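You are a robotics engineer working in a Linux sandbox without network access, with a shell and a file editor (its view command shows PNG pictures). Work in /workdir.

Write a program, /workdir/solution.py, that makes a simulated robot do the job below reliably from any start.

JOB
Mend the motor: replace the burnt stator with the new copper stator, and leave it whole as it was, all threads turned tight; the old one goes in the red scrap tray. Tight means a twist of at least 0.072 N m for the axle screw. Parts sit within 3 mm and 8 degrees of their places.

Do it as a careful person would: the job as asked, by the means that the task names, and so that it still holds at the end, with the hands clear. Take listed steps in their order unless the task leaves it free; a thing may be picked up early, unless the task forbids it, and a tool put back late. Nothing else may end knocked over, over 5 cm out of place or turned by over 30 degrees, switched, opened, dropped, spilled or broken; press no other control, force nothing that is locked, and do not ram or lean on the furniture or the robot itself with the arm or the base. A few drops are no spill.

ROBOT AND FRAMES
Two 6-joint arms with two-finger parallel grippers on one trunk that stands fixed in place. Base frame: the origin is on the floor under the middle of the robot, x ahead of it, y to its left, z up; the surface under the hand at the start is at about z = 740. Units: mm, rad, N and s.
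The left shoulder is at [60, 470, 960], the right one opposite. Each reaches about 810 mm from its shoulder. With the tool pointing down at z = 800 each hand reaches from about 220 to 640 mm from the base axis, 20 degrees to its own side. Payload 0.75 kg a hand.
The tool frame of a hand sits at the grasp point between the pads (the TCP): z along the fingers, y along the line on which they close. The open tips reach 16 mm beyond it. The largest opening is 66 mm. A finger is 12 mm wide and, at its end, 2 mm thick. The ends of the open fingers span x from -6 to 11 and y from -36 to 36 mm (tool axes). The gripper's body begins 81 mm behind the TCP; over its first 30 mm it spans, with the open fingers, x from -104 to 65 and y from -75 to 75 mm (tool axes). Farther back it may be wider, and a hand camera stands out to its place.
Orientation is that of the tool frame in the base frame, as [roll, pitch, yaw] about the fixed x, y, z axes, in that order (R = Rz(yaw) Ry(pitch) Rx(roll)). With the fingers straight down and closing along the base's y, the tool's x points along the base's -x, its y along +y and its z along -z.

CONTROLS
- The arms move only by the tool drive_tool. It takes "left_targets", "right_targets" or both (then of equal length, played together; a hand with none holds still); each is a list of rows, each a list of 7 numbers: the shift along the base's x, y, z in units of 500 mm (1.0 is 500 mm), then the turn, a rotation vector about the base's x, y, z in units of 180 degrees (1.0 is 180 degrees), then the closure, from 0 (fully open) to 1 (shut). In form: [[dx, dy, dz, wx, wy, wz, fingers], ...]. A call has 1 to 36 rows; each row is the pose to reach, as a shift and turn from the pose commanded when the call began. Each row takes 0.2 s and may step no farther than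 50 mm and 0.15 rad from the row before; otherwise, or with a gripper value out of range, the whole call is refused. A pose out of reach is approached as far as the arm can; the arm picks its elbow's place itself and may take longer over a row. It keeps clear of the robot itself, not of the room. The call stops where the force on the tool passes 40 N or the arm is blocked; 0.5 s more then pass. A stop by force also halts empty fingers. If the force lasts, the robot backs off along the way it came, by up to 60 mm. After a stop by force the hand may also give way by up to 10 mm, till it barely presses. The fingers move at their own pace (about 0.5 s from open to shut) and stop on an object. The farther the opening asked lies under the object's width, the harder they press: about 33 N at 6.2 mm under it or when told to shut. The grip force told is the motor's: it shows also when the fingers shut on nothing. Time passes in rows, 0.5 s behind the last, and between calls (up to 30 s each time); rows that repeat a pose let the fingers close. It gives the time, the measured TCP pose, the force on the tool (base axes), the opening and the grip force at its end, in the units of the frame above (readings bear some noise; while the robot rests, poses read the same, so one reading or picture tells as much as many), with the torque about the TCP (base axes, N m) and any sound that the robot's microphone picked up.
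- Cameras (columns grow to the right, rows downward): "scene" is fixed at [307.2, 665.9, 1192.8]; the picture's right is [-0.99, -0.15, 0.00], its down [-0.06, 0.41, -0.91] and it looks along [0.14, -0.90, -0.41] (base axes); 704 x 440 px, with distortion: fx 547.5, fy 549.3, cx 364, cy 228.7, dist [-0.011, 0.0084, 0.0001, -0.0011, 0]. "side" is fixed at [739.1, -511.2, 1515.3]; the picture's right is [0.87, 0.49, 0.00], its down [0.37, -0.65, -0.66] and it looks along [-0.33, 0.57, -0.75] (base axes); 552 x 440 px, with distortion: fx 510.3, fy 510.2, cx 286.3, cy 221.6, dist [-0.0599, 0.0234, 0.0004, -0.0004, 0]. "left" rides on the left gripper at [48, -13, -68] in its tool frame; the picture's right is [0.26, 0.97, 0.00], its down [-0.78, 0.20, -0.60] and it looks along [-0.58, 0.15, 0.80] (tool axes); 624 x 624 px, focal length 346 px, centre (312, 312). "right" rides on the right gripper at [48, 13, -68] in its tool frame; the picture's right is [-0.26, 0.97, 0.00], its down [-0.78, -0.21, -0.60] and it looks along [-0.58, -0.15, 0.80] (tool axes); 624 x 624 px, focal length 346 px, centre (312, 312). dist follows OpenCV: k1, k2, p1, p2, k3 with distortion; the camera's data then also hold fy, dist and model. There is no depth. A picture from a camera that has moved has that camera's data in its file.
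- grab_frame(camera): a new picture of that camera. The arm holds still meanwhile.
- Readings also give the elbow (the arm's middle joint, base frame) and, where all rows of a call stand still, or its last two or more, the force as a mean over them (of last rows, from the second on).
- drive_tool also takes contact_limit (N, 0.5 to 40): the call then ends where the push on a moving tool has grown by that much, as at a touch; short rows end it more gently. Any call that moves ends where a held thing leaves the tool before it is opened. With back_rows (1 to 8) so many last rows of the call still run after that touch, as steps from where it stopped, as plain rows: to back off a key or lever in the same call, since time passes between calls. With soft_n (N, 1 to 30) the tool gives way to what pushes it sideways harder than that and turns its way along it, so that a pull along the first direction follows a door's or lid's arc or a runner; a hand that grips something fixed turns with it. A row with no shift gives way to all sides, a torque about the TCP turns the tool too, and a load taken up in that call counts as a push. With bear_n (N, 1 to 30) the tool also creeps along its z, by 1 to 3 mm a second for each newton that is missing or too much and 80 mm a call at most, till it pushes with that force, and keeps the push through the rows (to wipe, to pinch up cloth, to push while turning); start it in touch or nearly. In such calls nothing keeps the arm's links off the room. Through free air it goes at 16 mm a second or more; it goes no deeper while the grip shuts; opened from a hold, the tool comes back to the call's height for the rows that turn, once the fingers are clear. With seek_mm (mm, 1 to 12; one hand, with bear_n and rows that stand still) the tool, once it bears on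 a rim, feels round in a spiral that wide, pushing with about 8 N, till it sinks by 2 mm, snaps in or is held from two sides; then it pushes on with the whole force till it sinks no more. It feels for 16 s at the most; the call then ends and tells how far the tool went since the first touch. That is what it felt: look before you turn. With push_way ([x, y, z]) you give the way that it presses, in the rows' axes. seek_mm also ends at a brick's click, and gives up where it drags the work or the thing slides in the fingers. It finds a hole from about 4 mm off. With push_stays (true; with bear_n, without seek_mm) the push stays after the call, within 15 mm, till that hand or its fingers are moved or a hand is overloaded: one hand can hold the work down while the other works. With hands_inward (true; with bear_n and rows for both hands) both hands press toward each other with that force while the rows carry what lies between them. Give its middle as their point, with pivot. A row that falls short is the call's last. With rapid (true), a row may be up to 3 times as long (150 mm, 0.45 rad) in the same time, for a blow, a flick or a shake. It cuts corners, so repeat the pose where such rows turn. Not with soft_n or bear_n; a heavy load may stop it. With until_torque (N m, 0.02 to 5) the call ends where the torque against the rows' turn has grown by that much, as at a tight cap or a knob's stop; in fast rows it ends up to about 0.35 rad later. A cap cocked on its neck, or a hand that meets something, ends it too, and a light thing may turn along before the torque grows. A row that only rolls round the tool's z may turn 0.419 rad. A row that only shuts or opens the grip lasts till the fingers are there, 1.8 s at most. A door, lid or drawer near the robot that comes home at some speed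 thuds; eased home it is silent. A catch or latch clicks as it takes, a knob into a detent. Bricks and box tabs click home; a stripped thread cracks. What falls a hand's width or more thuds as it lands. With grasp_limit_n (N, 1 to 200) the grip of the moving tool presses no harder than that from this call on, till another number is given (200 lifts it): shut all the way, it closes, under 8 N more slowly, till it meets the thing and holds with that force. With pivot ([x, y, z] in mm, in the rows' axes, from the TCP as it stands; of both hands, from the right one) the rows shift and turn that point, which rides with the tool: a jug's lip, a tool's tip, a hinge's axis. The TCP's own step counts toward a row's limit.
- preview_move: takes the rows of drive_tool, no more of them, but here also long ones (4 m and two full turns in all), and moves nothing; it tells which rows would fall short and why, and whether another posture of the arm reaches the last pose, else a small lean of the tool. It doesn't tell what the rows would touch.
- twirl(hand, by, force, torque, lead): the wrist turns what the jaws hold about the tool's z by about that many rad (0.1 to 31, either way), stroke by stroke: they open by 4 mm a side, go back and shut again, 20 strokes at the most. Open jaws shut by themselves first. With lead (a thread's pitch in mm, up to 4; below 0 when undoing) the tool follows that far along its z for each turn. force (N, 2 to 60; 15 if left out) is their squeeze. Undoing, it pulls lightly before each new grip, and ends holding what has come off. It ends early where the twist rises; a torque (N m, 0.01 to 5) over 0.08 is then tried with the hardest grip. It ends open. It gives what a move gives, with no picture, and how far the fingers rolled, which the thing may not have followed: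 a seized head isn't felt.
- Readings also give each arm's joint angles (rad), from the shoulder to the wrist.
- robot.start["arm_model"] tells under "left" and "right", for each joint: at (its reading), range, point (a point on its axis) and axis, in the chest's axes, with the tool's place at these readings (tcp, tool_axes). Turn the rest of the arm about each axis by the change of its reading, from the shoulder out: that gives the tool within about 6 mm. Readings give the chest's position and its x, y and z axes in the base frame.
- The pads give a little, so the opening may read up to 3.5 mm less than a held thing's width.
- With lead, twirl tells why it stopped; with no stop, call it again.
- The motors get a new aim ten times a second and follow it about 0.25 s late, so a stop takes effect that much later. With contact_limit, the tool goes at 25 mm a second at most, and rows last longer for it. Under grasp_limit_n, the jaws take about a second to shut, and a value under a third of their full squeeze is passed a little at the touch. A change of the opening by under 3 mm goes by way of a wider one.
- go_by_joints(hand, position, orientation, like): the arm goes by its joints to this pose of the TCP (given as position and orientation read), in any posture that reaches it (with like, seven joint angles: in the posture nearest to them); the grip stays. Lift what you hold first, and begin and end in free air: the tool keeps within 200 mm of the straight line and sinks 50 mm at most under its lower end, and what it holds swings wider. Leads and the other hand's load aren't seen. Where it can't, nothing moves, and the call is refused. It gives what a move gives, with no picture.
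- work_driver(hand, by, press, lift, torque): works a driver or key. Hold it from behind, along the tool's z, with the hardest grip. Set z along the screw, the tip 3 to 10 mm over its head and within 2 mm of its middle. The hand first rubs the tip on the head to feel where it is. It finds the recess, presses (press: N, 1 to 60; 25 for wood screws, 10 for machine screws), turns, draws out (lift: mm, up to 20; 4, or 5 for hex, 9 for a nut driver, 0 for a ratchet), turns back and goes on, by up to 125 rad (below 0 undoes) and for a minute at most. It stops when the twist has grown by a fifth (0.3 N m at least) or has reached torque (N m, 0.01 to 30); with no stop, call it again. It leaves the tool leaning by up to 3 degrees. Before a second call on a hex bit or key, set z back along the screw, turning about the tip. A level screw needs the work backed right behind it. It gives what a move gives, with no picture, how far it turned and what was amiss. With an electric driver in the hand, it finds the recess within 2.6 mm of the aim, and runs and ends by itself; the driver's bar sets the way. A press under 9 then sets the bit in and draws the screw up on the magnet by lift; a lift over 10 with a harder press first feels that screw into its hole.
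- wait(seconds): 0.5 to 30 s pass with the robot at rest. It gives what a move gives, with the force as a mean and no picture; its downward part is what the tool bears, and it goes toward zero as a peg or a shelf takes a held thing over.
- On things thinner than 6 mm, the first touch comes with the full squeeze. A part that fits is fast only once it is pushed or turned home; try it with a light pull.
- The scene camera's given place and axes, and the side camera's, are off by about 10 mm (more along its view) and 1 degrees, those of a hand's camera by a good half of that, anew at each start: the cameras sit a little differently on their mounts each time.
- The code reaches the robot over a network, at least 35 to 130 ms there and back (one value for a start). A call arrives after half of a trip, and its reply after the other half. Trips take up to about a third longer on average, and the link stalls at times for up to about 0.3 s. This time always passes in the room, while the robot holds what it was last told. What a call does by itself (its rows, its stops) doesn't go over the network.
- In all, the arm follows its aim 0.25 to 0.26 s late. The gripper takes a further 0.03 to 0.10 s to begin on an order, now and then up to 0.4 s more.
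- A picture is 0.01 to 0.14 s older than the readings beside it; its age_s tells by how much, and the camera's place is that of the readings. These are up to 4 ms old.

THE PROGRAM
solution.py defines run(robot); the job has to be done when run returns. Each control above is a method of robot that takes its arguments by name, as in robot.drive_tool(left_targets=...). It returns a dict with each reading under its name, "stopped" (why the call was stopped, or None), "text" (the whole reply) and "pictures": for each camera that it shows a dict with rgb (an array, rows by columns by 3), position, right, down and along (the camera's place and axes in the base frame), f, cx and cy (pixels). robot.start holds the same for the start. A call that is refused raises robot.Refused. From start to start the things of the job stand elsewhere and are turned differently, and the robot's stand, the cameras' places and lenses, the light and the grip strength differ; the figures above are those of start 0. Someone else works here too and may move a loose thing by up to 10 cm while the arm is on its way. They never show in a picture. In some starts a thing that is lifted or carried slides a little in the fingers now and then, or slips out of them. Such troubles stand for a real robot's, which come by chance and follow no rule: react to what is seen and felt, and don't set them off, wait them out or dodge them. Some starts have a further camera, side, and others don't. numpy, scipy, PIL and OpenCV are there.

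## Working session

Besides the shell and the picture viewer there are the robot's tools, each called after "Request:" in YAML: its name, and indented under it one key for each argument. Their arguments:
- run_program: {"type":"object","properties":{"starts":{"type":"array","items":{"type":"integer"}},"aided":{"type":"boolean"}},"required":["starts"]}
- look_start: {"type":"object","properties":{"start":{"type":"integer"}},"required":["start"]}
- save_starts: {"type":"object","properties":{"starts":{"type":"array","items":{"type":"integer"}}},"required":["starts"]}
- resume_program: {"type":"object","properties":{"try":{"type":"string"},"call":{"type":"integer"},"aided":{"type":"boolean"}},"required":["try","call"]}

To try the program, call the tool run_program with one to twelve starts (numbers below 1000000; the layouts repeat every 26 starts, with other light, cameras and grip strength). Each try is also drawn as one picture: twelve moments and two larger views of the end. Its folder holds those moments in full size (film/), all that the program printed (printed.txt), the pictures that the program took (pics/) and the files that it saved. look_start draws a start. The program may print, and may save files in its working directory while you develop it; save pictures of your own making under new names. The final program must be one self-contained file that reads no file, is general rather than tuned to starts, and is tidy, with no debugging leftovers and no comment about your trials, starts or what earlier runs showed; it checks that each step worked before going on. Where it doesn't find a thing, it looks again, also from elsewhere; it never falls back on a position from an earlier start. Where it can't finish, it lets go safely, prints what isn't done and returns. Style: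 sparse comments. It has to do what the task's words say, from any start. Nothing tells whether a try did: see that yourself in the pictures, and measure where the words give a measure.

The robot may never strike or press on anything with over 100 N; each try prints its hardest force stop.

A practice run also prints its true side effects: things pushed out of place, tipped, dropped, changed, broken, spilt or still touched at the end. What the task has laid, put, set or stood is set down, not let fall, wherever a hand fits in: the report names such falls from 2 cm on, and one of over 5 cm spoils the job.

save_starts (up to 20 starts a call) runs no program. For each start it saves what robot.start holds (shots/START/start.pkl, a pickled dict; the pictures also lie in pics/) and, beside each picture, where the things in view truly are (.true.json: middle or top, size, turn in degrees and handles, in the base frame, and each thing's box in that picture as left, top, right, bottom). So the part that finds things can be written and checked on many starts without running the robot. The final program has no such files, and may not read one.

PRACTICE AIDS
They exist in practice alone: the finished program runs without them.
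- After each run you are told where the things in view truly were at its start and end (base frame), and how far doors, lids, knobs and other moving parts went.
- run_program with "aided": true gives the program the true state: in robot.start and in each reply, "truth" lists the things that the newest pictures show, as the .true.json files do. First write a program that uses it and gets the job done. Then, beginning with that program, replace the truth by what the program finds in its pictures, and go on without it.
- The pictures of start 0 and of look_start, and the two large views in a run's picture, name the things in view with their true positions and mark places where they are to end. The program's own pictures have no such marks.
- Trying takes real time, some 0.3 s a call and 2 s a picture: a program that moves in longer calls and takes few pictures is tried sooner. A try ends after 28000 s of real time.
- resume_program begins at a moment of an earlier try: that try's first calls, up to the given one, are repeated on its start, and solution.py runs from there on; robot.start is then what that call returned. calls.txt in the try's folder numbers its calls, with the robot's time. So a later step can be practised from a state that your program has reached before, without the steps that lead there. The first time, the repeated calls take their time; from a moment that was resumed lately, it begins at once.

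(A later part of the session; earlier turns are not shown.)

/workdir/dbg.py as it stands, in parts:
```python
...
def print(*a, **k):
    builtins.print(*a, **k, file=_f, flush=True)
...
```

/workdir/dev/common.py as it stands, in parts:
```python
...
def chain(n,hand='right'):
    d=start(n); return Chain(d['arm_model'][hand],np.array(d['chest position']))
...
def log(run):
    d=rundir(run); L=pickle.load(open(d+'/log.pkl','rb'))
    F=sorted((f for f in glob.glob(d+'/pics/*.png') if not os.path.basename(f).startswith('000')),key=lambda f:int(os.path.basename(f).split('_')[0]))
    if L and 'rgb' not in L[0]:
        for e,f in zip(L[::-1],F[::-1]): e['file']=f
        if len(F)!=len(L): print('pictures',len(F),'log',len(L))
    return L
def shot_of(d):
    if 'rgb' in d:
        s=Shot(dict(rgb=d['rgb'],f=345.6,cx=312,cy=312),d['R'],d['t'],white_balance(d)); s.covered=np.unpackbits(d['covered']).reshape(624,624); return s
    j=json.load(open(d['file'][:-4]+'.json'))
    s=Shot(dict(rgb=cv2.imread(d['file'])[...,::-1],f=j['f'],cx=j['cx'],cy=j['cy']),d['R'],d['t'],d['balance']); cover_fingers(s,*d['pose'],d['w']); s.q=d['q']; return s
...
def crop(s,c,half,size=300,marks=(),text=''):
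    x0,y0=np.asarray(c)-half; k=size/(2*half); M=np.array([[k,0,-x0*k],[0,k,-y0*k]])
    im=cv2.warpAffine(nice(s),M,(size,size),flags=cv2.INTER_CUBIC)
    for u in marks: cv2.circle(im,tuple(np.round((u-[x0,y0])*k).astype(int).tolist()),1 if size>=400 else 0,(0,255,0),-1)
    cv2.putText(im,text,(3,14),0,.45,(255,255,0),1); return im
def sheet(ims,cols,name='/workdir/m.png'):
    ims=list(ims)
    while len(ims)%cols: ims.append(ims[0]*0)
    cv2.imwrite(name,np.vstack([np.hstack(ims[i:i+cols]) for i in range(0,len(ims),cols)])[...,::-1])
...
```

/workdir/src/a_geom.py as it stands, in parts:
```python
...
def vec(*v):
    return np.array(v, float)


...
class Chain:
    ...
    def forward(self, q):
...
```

View /workdir/start0/pics/000_side.png

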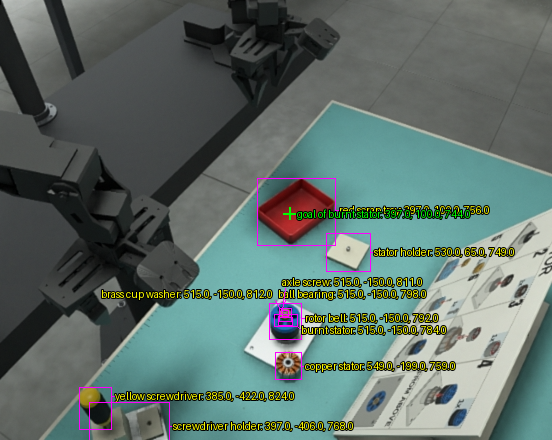

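```bash
cd /workdir; for f in 7 8 9 10 11 12 15; do echo "== e$f"; cat old/e$f.py; done; cat old/src/c_arm.py | sed -n 1,200p | grep -n "def " 
```

```text
== e7
def run(robot):
    robot = Spy(robot); state = {k: v for k, v in robot.start.items() if k.startswith(('left_', 'right_'))}
    a, l = Arm(robot, 'right', state), Arm(robot, 'left', state)
    print(robot.preview_move(right_targets=[[0, 0, -.1, 0, 0, 0, 0]])['text'])
    l.move([330, 330, 1000], facing(0))
    def rep(tag): print(tag, 'e', (1000 * (a.aim - a.q)).round(1), 'dp', a.p - a.chain.forward(a.aim)[0], 'p', a.p, state['t'])
    def rolls():
        for j6 in (2.8, 0, -2.8, 0, 2.8, -2.8, .6):
            q = a.aim.copy(); n = int(abs(j6 - q[5]) / .41) + 1; p0, R0, _ = a.chain.forward(q)
            rows = []
            for i in range(1, n + 1):
                w = R0[:, 2] * (j6 - q[5]) * i / n
                rows.append([0, 0, 0, *map(float, w / np.pi), 0.])
            try: a.note(robot.drive_tool(right_targets=rows)); a.aim = np.r_[q[:5], j6]
            except robot.Refused as e: print('refused', e); a.play([np.r_[q[:5], q[5] + (j6 - q[5]) * s] for s in (.5,)]); a.play([np.r_[q[:5], j6]])
            rep('roll %.1f' % j6)
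    c = vec(465, -150, 880)
    a.move(c + [0, 0, 60], DOWN); a.move(c, DOWN); rep('plain')
    rolls()
    for d in ([0, 0, 40], [0, 0, 0]):
        r = a.note(robot.go_by_joints(hand='right', position=list(map(float, c + d)), orientation=[np.pi, 0, np.pi])); a.aim = a.chain.inverse(c + d, DOWN, a.q); rep('gbj')
    a.play([a.aim] * 2); rep('hold')
    for d in ([0, 0, 20], [0, 0, 0], [20, 20, 0], [0, 0, 0], [-20, 20, 0], [0, 0, 0], [20, -20, 0], [0, 0, 0]):
        a.play([a.chain.inverse(c + d, DOWN, a.q)]); rep(str(d))
    rolls()
== e8
def run(robot):
    try: main(robot)
    finally: finish()
def main(robot):
    print(os.getcwd(), os.path.exists('/workdir/b.sh'))
    robot, a, l, S = setup(robot)
    a.grip(24)
    a.land(S.t + [0, 0, 92], DOWN); f = check(a, S, whole_motor_outline, 'above')
    a.roll(2.9); a.heading[5] = 1; R = a.R; R = rot(between(R[:, 2], -UP)) @ R
    a.land(f.t + [0, 0, 84.5] - 1.5 * R[:, 0], R, height=.6); f = check(a, S, whole_motor_outline, 'ready')
    save(robot, 'ready', a, l, S)
    for i in range(6):
        a.grip(0); w0 = a.width; p0 = a.p - f.t
        a.roll(2.4); t0 = a.reading('torque')[2], a.aim[5] - a.q[5]
        a.roll(-2.9); print(i, 'w', w0, a.width, 'p', p0, a.p - f.t, 'T', t0, a.reading('torque')[2], a.aim[5] - a.q[5], 'F', a.reading('contact_force'), a.state['t'])
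        a.grip(24); check(a, S, whole_motor_outline, 's%d' % i); robot.show('axle screw', 'brass cup washer', 'rotor bell')
        a.roll(2.9)
    save(robot, 'six', a, l, S)
== e9
def run(robot):
    try: main(robot)
    finally: finish()
def main(robot):
    robot, a, l, S = load(robot, '/workdir/runs/011_start1/state_ready.pkl')
    c = S.t + [.4, -.2, -.8]; R0 = a.R; R0 = rot(between(R0[:, 2], -UP)) @ R0
    z = 84.5
    def aim(z, j6):
        q = a.joints_for(c + [0, 0, z] - 1.5 * R0[:, 0], R0); return q, np.r_[(q + a.sag)[:5], j6]
    q, am = aim(z, 2.9); a.play([am])
    for i in range(9):
        a.grip(0); w0 = a.width; p0 = a.p - c
        a.roll(2.4); t0 = a.reading('torque')[2], a.aim[5] - a.q[5]
        a.roll(-2.9); print(i, 'w', w0, a.width, 'p', p0, a.p - c, 'T', np.array(t0), a.reading('torque')[2], 'F', a.reading('contact_force'), a.state['t'])
        a.grip(22); check(a, S, whole_motor_outline, 's%d' % i); robot.show('axle screw', 'brass cup washer')
        z += .5
        q, am = aim(z, -2.9); a.play([am, np.r_[am[:5], 2.9]]); a.learn(q, .5, vec(1, 1, 1, 1, 1, 0)); print('   miss', a.p - c - [0, 0, z] + 1.5 * R0[:, 0], a.sag * 1000)
        save(robot, 's%d' % i, a, l, S)
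== e10
def run(robot):
    try: main(robot)
    finally: finish()
def main(robot):
    robot, a, l, S = load(robot, '/workdir/runs/012_start1/state_s8.pkl')
    c = S.t + [.4, -.2, -.8]
    def snap(tag):
        s = a.look(); keep(s, tag, p=a.p, Rt=a.R, w=a.width, mt=S.t, mR=S.R, truth=robot.truth); print('snap', tag, a.p - c, 'w', a.width, 'F', a.reading('contact_force'))
    def lift(h, n):
        p0, R0 = a.pose
        for i in range(1, n + 1):
            a.move(p0 + [0, 0, h * i / n], R0, step=5); print('    lift', a.p - p0, a.reading('contact_force'), a.width)
    a.grip(0); p0 = a.p; R0 = a.R; lift(30, 3); snap('screw'); robot.show('axle screw', 'brass cup washer')
    a.land(p0 + [0, 0, 16], R0); snap('screw2')
    a.move(p0, R0, step=3); snap('screw3'); a.grip(24); snap('screw4'); robot.show('axle screw', 'brass cup washer')
    a.move(c + [0, 0, 120], R0); a.grip(66); a.move(c + [0, 0, 120], DOWN)
    off = vec(3, 0, 0)
    spots = {'rotor bell': c + [-40, 100, -10], 'ball bearing': c + [-95, 45, -10], 'burnt stator': c + [35, 110, -10]}
    for name, foot, z, w in (('rotor bell', 26, 56, 66), ('ball bearing', 42, 60, 36), ('burnt stator', 25, 45, 56)):
        a.grip(w); a.land(c + off + [0, 0, z + 30], DOWN, side=1, height=3); snap(name + ' above')
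        a.land(c + off + [0, 0, z], DOWN, side=.8); snap(name + ' at')
        a.grip(0); snap(name + ' grip'); h = a.p[2] - c[2] - foot; lift(16, 4); a.shift([0, 0, 40], step=10); snap(name + ' up'); robot.show(name, 'axle screw', 'brass cup washer', 'ball bearing', 'burnt stator')
        p = spots[name] + off + [0, 0, h]
        a.move(np.r_[p[:2], a.p[2]], DOWN); a.land(p + [0, 0, 6], DOWN, side=2, height=2); a.move(p - [0, 0, 3], DOWN, step=3); print('   down', a.p - p, a.reading('contact_force'))
        a.grip(w); a.shift([0, 0, 45], step=15); snap(name + ' parked'); robot.show(name, 'axle screw', 'brass cup washer')
        a.move(np.r_[a.p[:2], 880], DOWN); a.move(c + [0, 0, 130], DOWN)
        save(robot, name.split()[-1], a, l, S)
    a.move(c + [0, 0, 90], DOWN); snap('bare'); a.move(c + [-20, 0, 70], facing(0, .4)); snap('bare2')
    a.move(c + [0, 0, 120], DOWN)
    save(robot, 'bare', a, l, S)
== e11
def run(robot):
    try: main(robot)
    finally: finish()
def main(robot):
    robot, a, l, S = load(robot, '/workdir/runs/013_start1/state_bearing.pkl')
    c = S.t + [.4, -.2, -.8]
    def snap(tag):
        s = a.look(); keep(s, tag, p=a.p, Rt=a.R, w=a.width, mt=S.t, mR=S.R, truth=robot.truth); print('snap', tag, a.p - c, 'w', a.width, 'F', a.reading('contact_force'))
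    a.grip(56); a.land(c + [3, 0, 45], DOWN, side=.6); a.grip(0); p0 = a.p; print('held', p0 - c)
    a.move(p0 + [0, 0, 30], DOWN, step=8); a.move(p0 + [0, 0, 60], DOWN, step=15); snap('up')
    a.move(p0 + [-30, 30, 100], DOWN); snap('bare'); a.move(p0 + [-70, 0, 60], facing(0, .3)); snap('bare2'); a.move(p0 + [0, 0, 70], DOWN)
    for d in ([0, 0], [1, 0], [-1, 0], [0, 1], [0, -1], [1.7, 0], [-1.7, 0], [0, 1.7], [0, -1.7], [2.5, 0], [-2.5, 0], [0, 2.5], [0, -2.5]):
        p = p0 + [*d, 39]
        a.land(p, DOWN, side=.4, height=1.5); m = a.p - p0; snap('over')
        a.move(p - [0, 0, 12], DOWN, step=3); print('TRY', d, 'from', m, 'to', a.p - p0, a.reading('contact_force'))
        if a.p[2] - p0[2] > 32:
            a.move(p - [0, 0, 24], DOWN, step=3); print('   harder', a.p - p0, a.reading('contact_force'))
        a.move(p + [0, 0, 8], DOWN, step=10)
    save(robot, 'over', a, l, S, p0)
    p = p0 + [2, 2, 38]; a.land(p, DOWN, side=.6, height=1.5)
    r = a.note(robot.drive_tool(right_targets=[[0, 0, 0, 0, 0, 0, 1.]] * 2, bear_n=6, seek_mm=5)); print(a.p - p0, r['t']); snap('seek'); robot.show('burnt stator')
== e12
def run(robot):
    try: main(robot)
    finally: finish()
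def main(robot):
    robot, a, l, S = load(robot, '/workdir/runs/013_start1/state_bearing.pkl')
    c = S.t + [.4, -.2, -.8]
    def snap(tag):
        s = a.look(); keep(s, tag, p=a.p, Rt=a.R, w=a.width, mt=S.t, mR=S.R, truth=robot.truth); print('snap', tag, a.p - c, 'w', a.width, 'F', a.reading('contact_force'))
    off = vec(3, 0, 0)
    for name, spot, z0, z, w, clear, held in (('ball bearing', [-91.36, 45.08], 7.8, 59.8, 36, 23, [3.18, -.7]), ('rotor bell', [-37.45, 99.85], 19.3, 55.65, 66, 12, [3.26, -.9])):
        a.grip(w); a.move(c + [*spot, 130], DOWN); a.land(c + [*spot, z0 + 45], DOWN, side=2, height=3); snap(name + ' above')
        a.land(c + [*spot, z0], DOWN, side=.6); snap(name + ' at'); a.grip(0); snap(name + ' grip'); d = a.p - c - [*spot, z0]
        a.move(c + [*spot, 130], DOWN); a.move(c + [*held, 130], DOWN); snap(name + ' up'); robot.show(name)
        p = c + [*held, z] + d
        if name == 'rotor bell':
            a.land(p + [0, 0, 40], DOWN, side=1, height=2)
            save(robot, 'bellover', a, l, S, p)
        a.land(p + [0, 0, clear], DOWN); snap(name + ' over'); robot.show(name, 'axle screw', 'brass cup washer')
        a.move(p - [0, 0, 4], DOWN, step=2.5); print('down', a.p - p); snap(name + ' in'); a.grip(w); a.shift([0, 0, 40], step=15); snap(name + ' left');  robot.show(name, 'axle screw', 'brass cup washer')
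        a.move(c + [0, 0, 130], DOWN)
    save(robot, 'built', a, l, S)
== e15
def run(robot):
    try: main(robot)
    finally: finish()
def main(robot):
    robot, a, l, S, p, R0 = load(robot, '/workdir/runs/017_start1/state_seated.pkl')
    c = S.t + [.4, -.2, -.8]
    def yaw(): return robot.thing('axle screw')['yaw'], robot.thing('brass cup washer')['yaw'], robot.thing('axle screw')['centre'][2]
    def snap(tag):
        s = a.look(); keep(s, tag, p=a.p, Rt=a.R, w=a.width, mt=S.t, mR=S.R, truth=robot.truth)
    a.grip(24, grasp_limit_n=200)
    def seat(R, x):
        a.grip(24); a.sag = vec(0, -21, -7, 1, 2, -1) / 1000; a.jump(c + [0, 0, 108], R)
        p = c + [0, 0, 85] - x * R[:, 0]; a.land(p, R, side=.7); a.grip(14); a.move(p - [0, 0, 3], R); snap('seat'); return p
    R = facing(2.2)
    p = seat(R, 2); print('start', yaw(), a.p - p, a.q[5])
    for T, step in ((.03, .05), (.05, .05), (.07, .05), (.09, .05), (.09, .15), (.12, .15)):
        a.grip(0); j0 = a.q[5]; y0 = yaw()
        r = a.play([a.aim + [0, 0, 0, 0, 0, step * i] for i in range(1, int(.9 / step) + 1)], until_torque=T)
        print('T', T, step, 'rolled %.0f' % np.degrees(a.q[5] - j0), y0, yaw(), a.p - p, a.width, a.reading('torque')[2]); snap('T')
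        p = seat(R, 2)
    for T in (.1, .15):
        r = a.note(robot.twirl(hand='right', by=2, force=33, torque=T, lead=.8)); print('twirl', T, yaw(), a.p - p, r['t']); snap('tw')
        a.closure = 1 - a.width / 66; a.aim = a.q + a.sag; a.shift([0, 0, 15]); p = seat(R, 3)
13:    def __init__(self, robot, hand, state):
23:    def reading(self, name):
26:    def read_pose(self):
30:    def q(self):
34:    def pose(self):
38:    def p(self):
42:    def R(self):
46:    def width(self):
49:    def joints_for(self, p, R, near=None):
52:    def note(self, reply):
56:    def jump(self, p, R):
64:    def play(self, aims, closures=None, **options):
88:    def line(self, p0, R0, p, R, step):
97:    def lead(self, qs):
105:    def learn(self, q, gain, moved=True):
108:    def move(self, p, R=None, step=42., **options):
112:    def shift(self, d, step=42., **options):
115:    def land(self, p, R, side=.5, height=1., tries=6, rise=12.):
129:    def grip(self, width, **options):
132:    def roll(self, angle, **options):
135:    def calibrate_camera(self, picture):
141:    def picture(self):
144:    def look(self, picture=None):
```

```bash
cd /workdir; cut -c1-200 runs/013_start1/out.txt | head -70; cut -c1-200 runs/015_start1/out.txt | head -70
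```

```text
    lift [-0.95 -0.94  6.06] [1.9, 1.4, -5.5] 7.4
    lift [-0.8  -1.49 16.45] [0.7, 1.0, -4.4] 7.4
    lift [-1.25 -1.5  26.36] [1.2, 0.5, -5.6] 7.4
snap screw [ -1.8   -2.87 115.36] w 7.4 F [1.2, 0.5, -5.6]
   TRUE axle screw ([464.0, -152.0, 842.0], 3.0, 1)
   TRUE brass cup washer ([465.0, -151.0, 812.0], -90.0, 0)
   land True 3 miss [-0.41  0.27  0.92] [ 0.07 -0.09  0.04] sag [  1. -22.  -6.   1.  -0.   5.] 4.9s
snap screw2 [ -0.96  -1.1  105.92] w 7.4 F [1.2, 1.9, 3.5]
snap screw3 [-0.46 -1.36 89.01] w 7.4 F [1.7, 1.9, 6.8]
snap screw4 [-0.06 -1.96 88.22] w 24.3 F [0.2, -0.6, 2.3]
   TRUE axle screw ([465.0, -150.0, 816.0], 2.0, 0)
   TRUE brass cup washer ([465.0, -150.0, 812.0], -90.0, 0)
   land True 1 miss [-0.47  0.6  -0.13] [ 0.17 -0.14 -0.35] sag [ -0. -20. -10.   0.   5.  -1.] 1.6s
snap rotor bell above [ 2.53  0.6  85.87] w 65.8 F [1.2, 0.8, 2.4]
   land True 3 miss [ 0.16 -0.64  0.13] [-0.15  0.08  0.29] sag [  1. -20.  -8.   1.   3.   3.] 5.2s
snap rotor bell at [ 3.16 -0.64 56.13] w 65.8 F [1.9, 1.4, 2.7]
snap rotor bell grip [ 3.26 -1.03 55.65] w 48.2 F [-2.1, -2.0, 4.6]
    lift [-0.17 -0.24  2.56] [1.7, 0.9, -5.8] 48.2
    lift [-0.16 -0.24  4.68] [13.2, 10.4, -6.9] 48.2
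    lift [-0.83 -0.65 10.28] [1.2, 1.6, -6.0] 48.2
    lift [-0.91 -0.26 13.18] [2.8, 2.2, -7.6] 48.2
snap rotor bell up [  0.26  -2.88 105.64] w 48.2 F [1.7, 1.9, -6.5]
   TRUE rotor bell ([462.0, -153.0, 842.0], -90.0, 1)
   TRUE axle screw ([462.0, -152.0, 861.0], 2.0, 1)
   TRUE brass cup washer ([462.0, -152.0, 862.0], -90.0, 1)
   TRUE ball bearing ([465.0, -150.0, 798.0], -90.0, 0)
   TRUE burnt stator ([465.0, -150.0, 784.0], -90.0, 0)
   land True 1 miss [-1.18 -0.18 -1.22] [-0.44  0.39 -0.14] sag [ -1. -26.  -1.   1.  -7.  -0.] 1.7s
   down [-0.45 -0.15 -0.35] [1.5, 1.7, 10.0]
snap rotor bell parked [-37.33  97.44  59.95] w 65.9 F [0.9, 2.2, -4.7]
   TRUE rotor bell ([423.0, -50.0, 756.0], -90.0, 0)
   TRUE axle screw ([423.0, -49.0, 774.0], 2.0, 0)
   TRUE brass cup washer ([423.0, -50.0, 776.0], -90.0, 0)
SAVED bell call 113
   land True 2 miss [-0.14 -0.12  1.48] [ 0.03 -0.14  0.03] sag [  1. -20. -11.   0.   2.   1.] 3.2s
snap ball bearing above [ 2.86 -0.12 91.48] w 35.9 F [-0.1, 0.0, 3.7]
   land True 2 miss [-0.22 -0.08  0.1 ] [-0.05 -0.44  0.29] sag [  0. -20. -10.   1.   4.   1.] 3.3s
snap ball bearing at [ 2.78 -0.08 60.1 ] w 35.9 F [1.3, 0.9, 2.1]
snap ball bearing grip [ 3.18 -0.7  59.79] w 20.4 F [-3.4, -2.7, 3.8]
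    lift [-0.46  0.18  2.97] [3.7, 2.7, -4.8] 20.4
    lift [-0.86 -0.05  5.85] [8.0, 6.3, -6.6] 20.4
    lift [-0.63 -0.25 10.98] [1.3, 0.7, -5.6] 20.4
    lift [-0.6  -0.16 14.69] [1.9, 1.8, -6.2] 20.4
snap ball bearing up [  2.    -1.58 113.78] w 20.4 F [1.1, 1.0, -4.5]
   TRUE ball bearing ([464.0, -151.0, 852.0], -91.0, 1)
   TRUE axle screw ([423.0, -49.0, 774.0], 2.0, 0)
   TRUE brass cup washer ([423.0, -50.0, 776.0], -90.0, 0)
   TRUE ball bearing ([464.0, -151.0, 852.0], -91.0, 1)
   TRUE burnt stator ([465.0, -150.0, 784.0], -90.0, 0)
   land True 1 miss [0.34 0.72 0.42] [-0.14  0.18 -0.16] sag [  0. -23.  -4.   0.  -3.  -1.] 2.0s
   down [ 0.64  0.08 -0.03] [0.0, -0.5, 10.0]
snap ball bearing parked [-90.98  44.51  51.59] w 36.4 F [-0.1, 0.3, -5.5]
   TRUE ball bearing ([370.0, -105.0, 745.0], -91.0, 0)
   TRUE axle screw ([423.0, -49.0, 774.0], 2.0, 0)
   TRUE brass cup washer ([423.0, -50.0, 776.0], -90.0, 0)
SAVED bearing call 136
   land True 1 miss [-0.24  0.13 -0.12] [ 0.21 -0.24  0.39] sag [ -0. -20. -10.   0.   4.   4.] 1.8s
snap burnt stator above [ 2.76  0.13 74.88] w 56.1 F [-1.4, -0.4, 3.0]
   land True 1 miss [-0.    0.29  0.31] [-0.01  0.09 -0.02] sag [ -0. -21.  -8.  -1.   2.   4.] 1.7s
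snap burnt stator at [ 3.    0.29 45.31] w 56.1 F [-0.7, -0.2, 3.0]
snap burnt stator grip [ 3.29 -0.9  43.42] w 39.7 F [3.5, 2.3, 5.9]
    lift [-0.28  0.08  2.08] [1.8, 2.7, -6.2] 39.7
    lift [-0.16  0.09  5.81] [12.4, 11.0, -7.1] 39.7
    lift [ 0.58  0.07 10.51] [7.2, 7.0, -5.2] 39.7
    lift [-0.32  0.05 13.09] [13.2, 11.3, -6.4] 39.7
snap burnt stator up [ 1.98 -2.1  93.39] w 39.7 F [1.5, 0.2, -7.0]
   TRUE burnt stator ([463.0, -151.0, 834.0], -91.0, 0)
   TRUE axle screw ([423.0, -49.0, 774.0], 2.0, 0)
   TRUE brass cup washer ([423.0, -50.0, 776.0], -90.0, 0)
   TRUE ball bearing ([370.0, -105.0, 745.0], -91.0, 0)
   land True 1 miss [1.   0.61 0.18] [ 0.2  -0.02 -0.13] sag [  1. -24.  -1.  -1.  -3.  -0.] 1.8s
snap ball bearing above [-90.36  45.69  52.98] w 36.0 F [0.4, 1.5, 2.8]
   land True 2 miss [-0.08 -0.1  -0.05] [-0.03 -0.1  -0.01] sag [  0. -22.  -4.   0.  -4.   1.] 3.5s
snap ball bearing at [-91.44  44.98   7.75] w 36.0 F [-5.6, -4.9, 3.4]
snap ball bearing grip [-90.45  46.39   7.67] w 20.2 F [-1.6, -1.7, 2.8]
snap ball bearing up [  3.45  -2.65 127.9 ] w 20.2 F [-9.5, -7.1, -0.8]
   TRUE ball bearing ([465.0, -152.0, 866.0], -91.0, 0)
   land True 3 miss [ 0.33 -0.35 -0.23] [-0.02  0.05  0.23] sag [  1. -21.  -9.  -1.   1.   1.] 5.0s
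snap ball bearing over [ 4.42  0.26 82.44] w 20.2 F [-1.0, -0.1, 2.4]
   TRUE ball bearing ([466.0, -149.0, 820.0], -90.0, 0)
   TRUE axle screw ([423.0, -50.0, 774.0], 2.0, 0)
   TRUE brass cup washer ([422.0, -50.0, 776.0], -90.0, 0)
down [ 2.65 -0.78 14.17]
snap ball bearing in [ 6.74 -0.17 73.85] w 20.5 F [-7.9, -7.0, 24.8]
snap ball bearing left [ 6.7  -2.05 97.35] w 36.4 F [1.3, 0.7, -5.3]
   TRUE ball bearing ([467.0, -149.0, 813.0], -86.0, 29)
   TRUE axle screw ([423.0, -50.0, 774.0], 2.0, 0)
   TRUE brass cup washer ([422.0, -50.0, 776.0], -90.0, 0)
   land True 1 miss [-0.45 -0.93 -0.81] [-0.14  0.06  0.01] sag [  1. -20. -13.  -0.   3.   1.] 1.8s
snap rotor bell above [-37.9   98.92  63.49] w 65.8 F [-2.3, -2.6, 1.9]
   land True 3 miss [ 0.32 -0.44 -0.86] [-0.16  0.21  0.23] sag [ -0. -25.  -0.   1.  -6.   1.] 5.0s
snap rotor bell at [-37.13  99.41  18.44] w 65.8 F [-7.3, -8.9, 2.8]
snap rotor bell grip [-36.53  99.32  18.46] w 48.1 F [-6.4, -8.1, 2.4]
snap rotor bell up [  4.83  -3.98 126.59] w 48.1 F [10.6, 8.7, -3.2]
   TRUE rotor bell ([465.0, -153.0, 864.0], -91.0, 0)
   land True 6 miss [0.39 0.24 0.85] [ 0.2  -0.04 -0.29] sag [  1. -23.  -9.   1.   1.  -1.] 9.9s
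SAVED bellover call 177
   land True 5 miss [ 0.02 -0.38 -0.58] [0.18 0.06 0.01] sag [  1. -21. -11.  -1.   3.   1.] 8.1s
snap rotor bell over [ 4.2  -1.81 66.23] w 48.1 F [1.1, 2.0, 2.0]
   TRUE rotor bell ([465.0, -151.0, 803.0], -91.0, 0)
   TRUE axle screw ([465.0, -150.0, 822.0], 0.0, 0)
   TRUE brass cup washer ([465.0, -151.0, 824.0], -90.0, 0)
down [ 0.67  0.48 -0.06]
snap rotor bell in [ 4.85 -0.95 54.75] w 48.1 F [0.3, 0.3, 7.8]
snap rotor bell left [ 5.68 -2.94 91.93] w 65.8 F [0.4, 0.2, -5.3]
   TRUE rotor bell ([465.0, -150.0, 792.0], -91.0, 0)
   TRUE axle screw ([465.0, -150.0, 816.0], 0.0, 0)
   TRUE brass cup washer ([465.0, -150.0, 812.0], -91.0, 0)
SAVED built call 189
```

```bash
cd /workdir; rm src/d_motor.py; for r in 017 018 019; do echo "=== $r"; cut -c1-190 runs/${r}_start1/out.txt | grep -v "land True" | tail -62; done
```

```text
=== 017
     T [0.03 3.74] [0.03 3.95] miss [ 1.27 -0.33  0.29]
snap s7 [465.0, -150.0, 811.0] -10.0 0
7 w 7.4 14.9 miss [-0.32 -0.83 -0.13] 222.4
  #147 drive_tool {} stopped in row 7 (right hand): the held thing left the tool; the commanded pose is now the measured one ['stopped in row 7 (right hand): the held thing left the tool; th
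     T [-0.06  0.37] [ 0.03 10.4 ] miss [2.27 1.   1.94]
snap s8 [465.0, -150.0, 811.0] -34.0 0
8 w 8.1 13.2 miss [ 0.18 -0.42  1.49] 236.7
  #156 drive_tool {} stopped in row 4 (right hand): the held thing left the tool; the commanded pose is now the measured one ['stopped in row 4 (right hand): the held thing left the tool; th
     T [ 0.04 -0.02] [0.03 3.02] miss [-0.61  1.46  2.64]
snap seated [465.0, -150.0, 811.0] -35.0 0
SAVED seated call 162
force 8 w 0.0 19.1 miss [0.18 0.57 2.17]
      0.03 [0.03 7.3 ]
      0.06 [0.04 4.46]
      0.1 [0.05 6.4 ]
      0.15 [-0.01  0.69]
      0.2 [0.08 3.66]
      0.3 [0.07 6.53]
      0.5 [-0.01  4.6 ]
      0.8 [0.06 2.61]
snap f8 [465.0, -150.0, 811.0] -35.0 0
force 12 w 0.0 20.7 miss [ 1.27 -0.35  1.89]
      0.03 [0.   2.66]
      0.06 [0.02 2.14]
      0.1 [0.08 5.21]
      0.15 [0.06 4.44]
      0.2 [0.   1.43]
      0.3 [0.05 7.4 ]
      0.5 [0.04 0.13]
      0.8 [-0.01  4.79]
snap f12 [465.0, -150.0, 811.0] -35.0 0
force 18 w 1.2 0.1 miss [ 1.47 -0.34  2.2 ]
      0.03 [0.05 3.9 ]
      0.06 [0.03 1.33]
      0.1 [0.04 5.4 ]
      0.15 [0.06 7.89]
      0.2 [0.09 9.19]
      0.3 [0.05 3.55]
      0.5 [0.03 4.41]
      0.8 [-0.05  0.39]
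snap f18 [465.0, -150.0, 811.0] -35.0 0
force 25 w 0.0 0.0 miss [ 0.57 -0.02  1.9 ]
      0.03 [0.02 6.18]
      0.06 [ 0.02 -1.33]
      0.1 [0.05 7.32]
      0.15 [0.03 4.74]
      0.2 [0.04 7.65]
      0.3 [0.06 3.7 ]
      0.5 [-0.01  1.92]
      0.8 [0.03 5.46]
snap f25 [465.0, -150.0, 811.0] -34.0 0
force 200 w 7.4 32.5 miss [ 0.67 -0.23  1.38]
      0.03 [0.03 9.67]
      0.06 [0.   4.83]
  #250 drive_tool {} stopped in row 3 (right hand): the held thing left the tool; the commanded pose is now the measured one ['stopped in row 3 (right hand): the held thing left the tool; th
      0.1 [-0.04 -0.72]
      0.15 [0.   6.83]
      0.2 [ 0.04 -2.47]
      0.3 [0.   4.97]
      0.5 [0.03 4.5 ]
      0.8 [0.01 2.22]
snap f200 [465.0, -150.0, 811.0] -36.0 0
=== 018
snap a [465.0, -150.0, 811.0] 1.0 0
down 1 [-0.08 -0.26 -1.82] [8.6, 7.2, -2.4]
down 2 [ 0.81  0.66 -2.09] [-4.6, -3.8, 2.1]
down 3 [ 0.32  0.48 -2.08] [-6.4, -5.6, 2.2]
down 4 [ 0.23  0.37 -1.99] [-0.7, -1.1, 6.5]
down 5 [ 0.22  0.38 -2.08] [-1.6, -1.4, 10.4]
snap b [465.0, -150.0, 811.0] 1.0 0
[array([0.08, 4.07]), array([0.05, 2.1 ]), array([0.04, 1.12]), array([0.05, 1.12]), array([0.07, 1.12])]
w 7.8 32.7 [ 0.62  0.07 -2.08]
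snap c [465.0, -150.0, 811.0] 1.0 0
  0.07 [0.06 5.92] [ 0.52  0.17 -2.08] 7.9 -2.0 -91.0
  0.14 [0.09 6.7 ] [ 0.52  0.37 -2.08] 7.9 -6.0 -91.0
  0.21 [0.08 7.78] [ 0.41  0.48 -2.07] 7.9 -10.0 -91.0
  0.28 [0.08 4.71] [ 0.41  0.57 -2.08] 7.8 -14.0 -92.0
  0.35 [0.13 9.42] [ 0.51  0.37 -2.18] 7.8 -17.0 -92.0
  0.42 [0.07 6.95] [ 0.51  0.58 -2.17] 7.8 -21.0 -92.0
  0.49 [0.1  6.88] [ 0.6   0.79 -2.25] 7.8 -24.0 -92.0
  0.56 [ 0.06 -0.  ] [ 0.7   0.88 -2.16] 7.9 -27.0 -93.0
  0.63 [0.04 6.57] [ 0.8   0.99 -2.15] 7.9 -29.0 -93.0
  0.70 [0.06 3.29] [ 0.9   1.09 -2.15] 7.9 -32.0 -93.0
  0.77 [0.02 4.04] [ 1.    1.19 -2.14] 7.9 -35.0 -93.0
  0.84 [0.02 3.88] [ 1.1   1.28 -2.16] 7.9 -38.0 -93.0
  0.91 [0.09 9.7 ] [ 1.1   1.38 -2.16] 7.9 -41.0 -93.0
  0.98 [0.03 7.47] [ 1.21  1.48 -2.16] 7.9 -45.0 -94.0
  1.05 [0.1  4.34] [ 1.31  1.5  -2.15] 7.9 -48.0 -94.0
  1.12 [0.03 1.66] [ 1.41  1.59 -2.15] 7.9 -51.0 -94.0
  1.19 [0.08 8.38] [ 1.5   1.59 -2.14] 7.9 -53.0 -94.0
  1.26 [0.09 5.33] [ 1.7   1.71 -2.12] 7.8 -56.0 -94.0
  1.33 [0.05 3.89] [ 1.8   1.6  -2.13] 7.8 -57.0 -94.0
  1.40 [0.09 7.08] [ 1.9   1.5  -2.12] 8.0 -58.0 -94.0
  1.47 [0.06 5.68] [ 2.1   1.3  -2.12] 8.0 -59.0 -95.0
  1.54 [0.06 1.45] [ 2.19  1.21 -2.11] 8.0 -60.0 -95.0
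  1.61 [0.1  8.56] [ 2.39  0.98 -2.13] 7.6 -61.0 -95.0
  1.68 [0.02 5.89] [ 2.49  0.77 -1.94] 7.5 -61.0 -95.0
snap d [465.0, -150.0, 811.0] -61.0 0
snap e [465.0, -150.0, 811.0] -61.0 0
=== 019
start (1.0, -90.0, 811.0) [ 0.79 -0.14 -1.9 ] -1.504944125405131
  #172 drive_tool {'until_torque': 0.03} stopped in row 6 (right hand): the torque grew by the amount asked; the commanded pose is now the measured one ['stopped in row 6 (right hand): the t
T 0.03 0.05 rolled 13 (1.0, -90.0, 811.0) (-12.0, -90.0, 811.0) [ 0.79 -0.3  -1.88] 7.9 -0.01
  #184 drive_tool {'until_torque': 0.05} stopped in row 3 (right hand): the torque grew by the amount asked; the commanded pose is now the measured one ['stopped in row 3 (right hand): the t
T 0.05 0.05 rolled 5 (-12.0, -90.0, 811.0) (-17.0, -90.0, 811.0) [ 0.59 -0.8  -2.07] 8.0 -0.09
  #195 drive_tool {'until_torque': 0.07} stopped in row 8 (right hand): the torque grew by the amount asked; the commanded pose is now the measured one ['stopped in row 8 (right hand): the t
T 0.07 0.05 rolled 19 (-17.0, -90.0, 811.0) (-32.0, -91.0, 811.0) [ 0.89 -0.67 -1.94] 7.8 -0.05
T 0.09 0.05 rolled 51 (-32.0, -91.0, 811.0) (-55.0, -91.0, 811.0) [ 1.88  1.46 -1.99] 7.7 0.02
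T 0.09 0.15 rolled 50 (-55.0, -91.0, 811.0) (-58.0, -92.0, 811.0) [ 2.19  1.84 -2.12] 7.9 0.07
T 0.12 0.15 rolled 51 (-58.0, -92.0, 811.0) (-61.0, -92.0, 811.0) [ 1.69 -0.14 -2.08] 8.2 0.09
  #232 twirl {'hand': 'right', 'by': 2, 'force': 33, 'torque': 0.1, 'lead': 0.8} None ['fingers rolled: 2.007', 'strokes: 2']
twirl 0.1 (-62.0, -92.0, 811.0) [ 1.59 -2.1  -2.15] 334.7
  #241 twirl {'hand': 'right', 'by': 2, 'force': 33, 'torque': 0.15, 'lead': 0.8} None ['fingers rolled: 2.007', 'strokes: 4']
twirl 0.15 (-62.0, -92.0, 811.0) [ 0.55 -3.52 -1.73] 374.5
```

```bash
cd /workdir; cat old/e20.py; for r in 024 025; do echo "=== $r"; cut -c1-210 runs/${r}_start1/out.txt | grep -v "land True" | tail -50; done
```

```text
def run(robot):
    try: main(robot)
    finally: finish()
def main(robot):
    state = {k: v for k, v in robot.start.items() if k.startswith(('left_', 'right_')) or k == 't'}
    robot, a, l, S = load(robot, '/workdir/runs/020_start1/state_driver.pkl'); a.state.update(state); a.aim = a.q + a.sag; a.closure = 1 - a.width / 66
    c = S.t + [.4, -.2, -.8]; L = 838 - 744.7
    def snap(tag):
        s = a.look(); keep(s, tag, p=a.p, Rt=a.R, w=a.width, mt=S.t, mR=S.R, truth=robot.truth); print('snap', tag, a.p - c, np.degrees(between(a.R[:, 2], -UP)), 'j6 %.2f' % a.q[5], a.width, a.reading('contact_force'), a.reading('torque'))
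    def still(n=3):
        T = []
        for i in range(n): a.note(robot.wait(seconds=.5)); T.append(a.reading('torque')[2])
        return '%.3f +-%.3f lag %.1f' % (np.mean(T), np.std(T), 1000 * (a.aim[5] - a.q[5]))
    a.grip(30); a.shift([0, 0, 30]); a.jump(c + [0, 0, 200], a.R); a.grip(46, grasp_limit_n=200)
    top, col = vec(388.94, -323.53, 893.9), vec(387.22, -324.91, 821.07); ax = unit(top - col)
    R = rot(between(UP, ax)) @ facing(np.radians(-23)); g = col + ax * (838 - col[2])
    a.roll(.7); a.move(g + ax * 110, R); a.land(g + ax * 90, R, side=1.5, height=3); a.move(g + ax * 12, R, step=15); a.land(g, R, side=.8)
    a.grip(0); g1, R1 = a.pose; a.move(g1 + ax * 35, R1, step=8); a.move(g1 + ax * 100, R1, step=15)
    a.move(c + [0, 0, 71 + 22 + L], DOWN); a.roll(-1); R = a.R; R = rot(between(R[:, 2], -UP)) @ R
    p = c + [0, 0, 71 + L]
    a.land(p + [0, 0, 3], R, side=.4); snap('over'); robot.show('yellow screwdriver', 'axle screw')
    a.move(p - [0, 0, 3], R, step=2); q = a.joints_for(p - [0, 0, 2 + 10], R); a.play([q + a.sag]); snap('press')
    j0 = a.aim[5]; y0 = robot.thing('axle screw')['yaw']
    for d in np.arange(1, 50) * .05:
        r = a.roll(j0 + d); t = robot.thing('axle screw'); u = robot.thing('yellow screwdriver')
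        if t['yaw'] == y0 and abs(a.aim[5] - a.q[5]) < .01: continue
        print('  %.0f' % np.degrees(d), still(), a.p - p, a.width, 'screw', t['yaw'], 'driver', u['yaw'], u['tilt'], robot.thing('brass cup washer')['yaw'])
        if r['stopped'] or wrap(y0 - t['yaw'], 360) > 25: break
    j0 = a.aim[5]; y0 = t['yaw']; print('back')
    for d in np.arange(1, 30) * -.08:
        r = a.roll(j0 + d); t = robot.thing('axle screw'); u = robot.thing('yellow screwdriver')
        print('  %.0f' % np.degrees(d), still(2), a.p - p, a.width, 'screw', t['yaw'], 'driver', u['yaw'], u['tilt'], robot.thing('brass cup washer')['yaw'])
        if r['stopped'] or wrap(t['yaw'] - y0, 360) > 55: break
=== 024
snap over [ -0.27  -0.02 166.33] [ 0.22  0.03 -0.  ] j6 -1.00 24.0 [1.2, 0.8, 2.4] [-0.07, 0.26, -0.03]
   TRUE yellow screwdriver ([464.0, -149.0, 902.0], 7.0, 1)
   TRUE axle screw ([465.0, -150.0, 811.0], -90.0, 0)
snap press [ -0.51   0.77 160.83] [-0.6   0.19  0.  ] j6 -1.00 23.9 [5.3, 3.6, 10.0] [-0.31, 0.5, -0.05]
  3 -0.017 +-0.012 lag 5.6 [-0.81  1.3  -4.15] 23.9 screw -89.0 driver 5.0 1 -90.0
  6 0.010 +-0.008 lag 5.1 [-0.61  1.6  -4.15] 23.9 screw -89.0 driver 2.0 2 -90.0
  9 0.060 +-0.008 lag 6.6 [-0.51  1.6  -4.14] 23.9 screw -89.0 driver -1.0 2 -90.0
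  11 0.040 +-0.008 lag 6.0 [-0.61  1.8  -4.34] 23.9 screw -89.0 driver -4.0 2 -90.0
  14 0.070 +-0.022 lag 10.1 [-0.61  2.01 -4.33] 23.9 screw -91.0 driver -6.0 2 -90.0
  17 0.077 +-0.009 lag 10.0 [-0.51  2.22 -4.42] 23.9 screw -93.0 driver -9.0 2 -90.0
  20 0.063 +-0.009 lag 6.8 [-0.41  2.12 -4.32] 23.9 screw -96.0 driver -12.0 2 -90.0
  23 0.127 +-0.029 lag 12.3 [-0.21  2.12 -4.42] 23.9 screw -99.0 driver -14.0 2 -90.0
  26 0.157 +-0.009 lag 18.8 [-0.01  2.1  -4.43] 23.9 screw -102.0 driver -17.0 2 -90.0
  29 0.133 +-0.019 lag 15.4 [ 0.09  2.01 -4.42] 23.9 screw -104.0 driver -20.0 2 -90.0
  32 0.157 +-0.009 lag 17.0 [ 0.19  1.9  -4.44] 23.9 screw -107.0 driver -22.0 2 -90.0
  34 0.210 +-0.029 lag 29.1 [ 0.29  1.9  -4.44] 23.9 screw -109.0 driver -25.0 2 -90.0
  37 0.223 +-0.037 lag 21.7 [ 0.69  1.99 -4.23] 23.9 screw -112.0 driver -28.0 2 -91.0
  40 0.277 +-0.005 lag 31.6 [ 0.69  1.89 -4.23] 23.9 screw -115.0 driver -31.0 2 -91.0
  43 0.293 +-0.017 lag 37.0 [ 0.78  1.79 -4.22] 23.9 screw -117.0 driver -33.0 2 -91.0
back
  -5 -0.025 +-0.005 lag -7.6 [ 0.69  2.01 -4.29] 23.9 screw -118.0 driver -31.0 2 -91.0
  -9 0.000 +-0.000 lag -5.2 [ 0.59  2.1  -4.31] 23.9 screw -118.0 driver -27.0 2 -91.0
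  -14 -0.075 +-0.005 lag -6.1 [ 0.39  2.2  -4.32] 23.9 screw -118.0 driver -22.0 2 -91.0
  -18 -0.200 +-0.050 lag -22.5 [ 0.18  2.31 -4.3 ] 23.9 screw -115.0 driver -19.0 2 -91.0
  -23 -0.215 +-0.035 lag -27.4 [-0.21  2.62 -4.61] 23.9 screw -110.0 driver -14.0 2 -91.0
  -28 -0.125 +-0.035 lag -12.0 [-0.41  2.72 -4.62] 23.6 screw -105.0 driver -9.0 2 -91.0
  -32 -0.120 +-0.010 lag -9.4 [-0.71  2.83 -4.62] 23.6 screw -100.0 driver -5.0 2 -91.0
  -37 -0.075 +-0.005 lag -14.9 [-1.11  2.73 -4.51] 23.6 screw -96.0 driver 0.0 2 -91.0
  -41 -0.020 +-0.010 lag -3.2 [-1.21  2.72 -4.42] 23.6 screw -90.0 driver 5.0 2 -90.0
  -46 -0.015 +-0.015 lag -9.9 [-1.51  2.83 -4.52] 23.6 screw -86.0 driver 10.0 3 -90.0
  -50 -0.035 +-0.005 lag -5.9 [-1.41  2.93 -4.53] 23.6 screw -81.0 driver 15.0 3 -90.0
  -55 -0.065 +-0.005 lag -6.9 [-1.61  2.94 -4.51] 23.6 screw -76.0 driver 19.0 3 -90.0
  -60 -0.035 +-0.015 lag -5.0 [-1.81  2.84 -4.53] 23.6 screw -71.0 driver 24.0 3 -90.0
  -64 -0.030 +-0.020 lag -10.0 [-2.11  2.84 -4.63] 23.6 screw -66.0 driver 28.0 3 -90.0
  -69 -0.045 +-0.015 lag -3.2 [-2.11  2.53 -4.54] 23.6 screw -62.0 driver 33.0 3 -90.0
  -73 -0.060 +-0.010 lag -4.0 [-2.21  2.54 -4.53] 23.6 screw -57.0 driver 38.0 3 -90.0
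=== 025
snap over [  0.32  -0.17 167.17] [-0.16 -0.28  0.  ] j6 -1.00 23.7 [0.6, 1.6, 2.8] [-0.12, 0.29, -0.06]
   TRUE yellow screwdriver ([465.0, -149.0, 902.0], 7.0, 1)
   TRUE axle screw ([465.0, -150.0, 811.0], -69.0, 0)
snap press [  0.     0.4  161.28] [-0.04  0.41  0.  ] j6 -1.00 23.7 [2.8, 1.8, 9.6] [-0.45, 0.39, 0.05]
  77 0.053 +-0.005 lag 9.5 [ 1.48 -0.12 -4.41] 23.6 screw -69.0 driver -70.0 1 -92.0
  83 0.113 +-0.005 lag 19.1 [ 1.68 -0.33 -4.41] 23.6 screw -69.0 driver -75.0 1 -92.0
  86 0.433 +-0.029 lag 53.9 [ 1.59 -0.22 -4.4 ] 23.6 screw -69.0 driver -75.0 1 -93.0
  89 0.513 +-0.026 lag 52.6 [ 1.39 -0.   -4.48] 23.6 screw -71.0 driver -77.0 1 -93.0
  92 0.607 +-0.057 lag 63.0 [ 1.29  0.21 -4.47] 23.6 screw -73.0 driver -79.0 1 -93.0
  95 0.567 +-0.042 lag 60.7 [ 0.9   0.92 -4.27] 23.5 screw -74.0 driver -80.0 2 -94.0
  97 0.543 +-0.012 lag 54.5 [ 0.3   1.55 -4.36] 23.5 screw -75.0 driver -81.0 2 -94.0
  100 0.483 +-0.033 lag 51.8 [ 0.1   1.95 -4.75] 23.4 screw -75.0 driver -81.0 2 -95.0
  103 0.463 +-0.039 lag 43.3 [-0.1   2.06 -4.85] 23.1 screw -76.0 driver -82.0 2 -95.0
  106 0.400 +-0.022 lag 39.0 [-0.2   2.06 -4.95] 22.9 screw -76.0 driver -82.0 2 -95.0
  109 0.360 +-0.029 lag 34.7 [-0.3   1.96 -4.96] 22.5 screw -76.0 driver -82.0 1 -95.0
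  112 0.200 +-0.008 lag 22.0 [-0.6   2.36 -4.77] 21.9 screw -77.0 driver -82.0 2 -96.0
  115 0.170 +-0.008 lag 20.4 [-0.8   2.75 -4.78] 21.3 screw -77.0 driver -82.0 2 -96.0
  117 0.243 +-0.005 lag 28.7 [-0.9   2.85 -4.8 ] 20.9 screw -77.0 driver -82.0 2 -96.0
  120 0.363 +-0.048 lag 41.8 [-0.8   3.05 -5.  ] 20.5 screw -77.0 driver -83.0 2 -96.0
  123 0.480 +-0.022 lag 57.8 [-0.8   3.05 -4.99] 20.4 screw -77.0 driver -83.0 2 -96.0
  126 0.450 +-0.082 lag 41.3 [-0.7   3.05 -5.  ] 20.4 screw -77.0 driver -83.0 2 -96.0
  129 0.393 +-0.074 lag 39.6 [-0.5   2.94 -5.  ] 20.4 screw -80.0 driver -86.0 2 -97.0
  132 0.473 +-0.090 lag 45.6 [-0.4   2.94 -5.  ] 20.4 screw -83.0 driver -89.0 2 -97.0
  135 0.437 +-0.082 lag 36.6 [-0.2   3.15 -4.99] 20.4 screw -86.0 driver -92.0 2 -97.0
  138 0.413 +-0.069 lag 38.7 [-0.1   3.15 -4.99] 20.4 screw -89.0 driver -95.0 2 -98.0
  140 0.437 +-0.058 lag 45.5 [-0.    2.95 -4.98] 20.4 screw -91.0 driver -97.0 2 -98.0
back
  -5 -0.020 +-0.020 lag -6.8 [-0.11  2.74 -5.08] 20.4 screw -94.0 driver -98.0 2 -98.0
  -9 -0.050 +-0.010 lag -7.2 [-0.5   2.85 -4.98] 20.4 screw -94.0 driver -93.0 2 -98.0
  -14 -0.005 +-0.005 lag -8.7 [-0.5   2.84 -5.09] 20.4 screw -94.0 driver -89.0 2 -98.0
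  -18 -0.440 +-0.010 lag -56.7 [-0.5   2.84 -5.09] 20.4 screw -94.0 driver -88.0 2 -98.0
  -23 -0.615 +-0.015 lag -69.0 [-0.31  2.31 -5.13] 20.4 screw -92.0 driver -86.0 2 -97.0
  -28 -0.595 +-0.005 lag -64.5 [-0.41  2.31 -5.13] 20.4 screw -87.0 driver -81.0 2 -97.0
  -32 -0.580 +-0.030 lag -65.0 [-0.51  2.31 -5.13] 20.4 screw -83.0 driver -77.0 2 -97.0
  -37 -0.525 +-0.015 lag -56.0 [-0.61  2.31 -5.12] 20.4 screw -78.0 driver -72.0 2 -96.0
  -41 -0.470 +-0.030 lag -55.0 [-0.71  2.32 -5.12] 20.4 screw -73.0 driver -67.0 2 -96.0
  -46 -0.450 +-0.040 lag -45.6 [-0.81  2.32 -5.12] 20.4 screw -68.0 driver -62.0 2 -95.0
  -50 -0.395 +-0.015 lag -45.4 [-1.01  2.32 -5.33] 20.4 screw -64.0 driver -58.0 2 -95.0
  -55 -0.350 +-0.020 lag -42.1 [-1.11  2.32 -5.32] 20.4 screw -59.0 driver -53.0 2 -95.0
  -60 -0.355 +-0.035 lag -36.6 [-1.21  2.33 -5.31] 20.4 screw -54.0 driver -48.0 3 -94.0
  -64 -0.350 +-0.000 lag -32.4 [-1.41  2.32 -5.33] 20.4 screw -49.0 driver -43.0 3 -94.0
  -69 -0.285 +-0.015 lag -34.6 [-1.61  2.33 -5.11] 20.4 screw -44.0 driver -39.0 3 -94.0
  -73 -0.260 +-0.000 lag -29.8 [-1.71  2.33 -5.12] 20.4 screw -39.0 driver -34.0 3 -93.0
  -78 -0.220 +-0.010 lag -21.8 [-1.91  2.44 -5.12] 20.4 screw -34.0 driver -29.0 3 -93.0
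```

```bash
cd /workdir; cat > dev/k3.py <<'E'
exec(open('/workdir/dev/common.py').read())
for h in ('right','left'):
    c=chain(0,h); print(c.limits, c.at, c.points, c.axes, c.span, c.hand, c.tcp, sep='\n')
    for q in ([0,1.22,.3,0,1,0],[0,1.22,1.,0,1,0],[0,0,1.57,0,1.57,0]):
        p,R,J=c.forward(vec(*q)); print(q,p,R[:,2])
for r in ('013','014','015'):
    print(r,[(i,d['tag']) for i,d in enumerate(log(r))])
E
python3 dev/k3.py
```

```text
[[-3.05  3.05]
 [-1.82  1.22]
 [ 0.03  3.11]
 [-3.05  3.05]
 [-1.83  2.2 ]
 [-3.05  3.05]]
[0.41 0.06 1.67 0.   1.43 0.41]
[[  60.  -470.2  911.9]
 [  60.  -470.2  960. ]
 [ 130.8 -439.6 1256. ]
 [ 312.3 -361.2 1225.4]
 [ 403.  -322.1 1210.1]
 [ 401.7 -322.6 1105.4]]
[[ 0.    0.    1.  ]
 [-0.4   0.92  0.  ]
 [-0.4   0.92  0.  ]
 [ 0.91  0.39 -0.15]
 [-0.4   0.92  0.  ]
 [-0.01 -0.   -1.  ]]
605.8937981000604
199.71644899707178
[ 400.6 -323.  1010.4]
[0, 1.22, 0.3, 0, 1, 0] [ 778.24 -470.21  860.07] [ 0.58 -0.   -0.81]
[0, 1.22, 1.0, 0, 1, 0] [ 585.63 -470.21  626.66] [-0.08 -0.   -1.  ]
[0, 0, 1.57, 0, 1.57, 0] [ 419.98 -470.21 1060.5 ] [ 0. -0. -1.]
[[-3.05  3.05]
 [-1.82  1.22]
 [ 0.03  3.11]
 [-3.05  3.05]
 [-1.83  2.2 ]
 [-3.05  3.05]]
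[0.93 0.42 1.08 0.   1.66 0.93]
[[  60.   469.8  912. ]
 [  60.   469.8  960. ]
 [ 165.3  327.4 1209.4]
 [ 283.9  167.  1222.8]
 [ 343.2   86.8 1229.5]
 [ 342.    88.3 1124.8]]
[[ 0.    0.   -1.  ]
 [ 0.8   0.59  0.  ]
 [ 0.8   0.59  0.  ]
 [-0.59  0.8  -0.07]
 [ 0.8   0.59 -0.  ]
 [ 0.01 -0.01  1.  ]]
605.7872265541829
199.73209556803837
[ 341.1   89.7 1029.8]
[0, 1.22, 0.3, 0, 1, 0] [778.19 469.78 860.07] [ 0.58  0.   -0.81]
[0, 1.22, 1.0, 0, 1, 0] [585.65 469.79 626.69] [-0.08  0.   -1.  ]
[0, 0, 1.57, 0, 1.57, 0] [ 420.    469.8  1060.54] [ 0.  0. -1.]
013 [(0, 'screw'), (1, 'screw2'), (2, 'screw3'), (3, 'screw4'), (4, 'rotor bell above'), (5, 'rotor bell at'), (6, 'rotor bell grip'), (7, 'rotor bell up'), (8, 'rotor bell parked'), (9, 'ball bearing above'), (10, 'ball bearing at'), (11, 'ball bearing grip'), (12, 'ball bearing up'), (13, 'ball bearing parked'), (14, 'burnt stator above'), (15, 'burnt stator at'), (16, 'burnt stator grip'), (17, 'burnt stator up')]
014 [(0, 'up'), (1, 'bare'), (2, 'bare2'), (3, 'over'), (4, 'over'), (5, 'over'), (6, 'over'), (7, 'over'), (8, 'over'), (9, 'over'), (10, 'over'), (11, 'over'), (12, 'over'), (13, 'over'), (14, 'over'), (15, 'over'), (16, 'seek')]
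015 [(0, 'ball bearing above'), (1, 'ball bearing at'), (2, 'ball bearing grip'), (3, 'ball bearing up'), (4, 'ball bearing over'), (5, 'ball bearing in'), (6, 'ball bearing left'), (7, 'rotor bell above'), (8, 'rotor bell at'), (9, 'rotor bell grip'), (10, 'rotor bell up'), (11, 'rotor bell over'), (12, 'rotor bell in'), (13, 'rotor bell left')]
```

```bash
cd /workdir; cat > dev/v4.py <<'E'
exec(open('/workdir/dev/common.py').read())
A,B,C=log('013'),log('015'),log('014')
sheet([crop(shot_of(d),(312,300),230,400,text=d['tag']) for d in (A[4],A[5],A[9],A[14],A[16],A[17],C[3],C[1],B[4],B[11],A[8],A[13])],4)
E
python3 dev/v4.py
```

```text
(no output)
```

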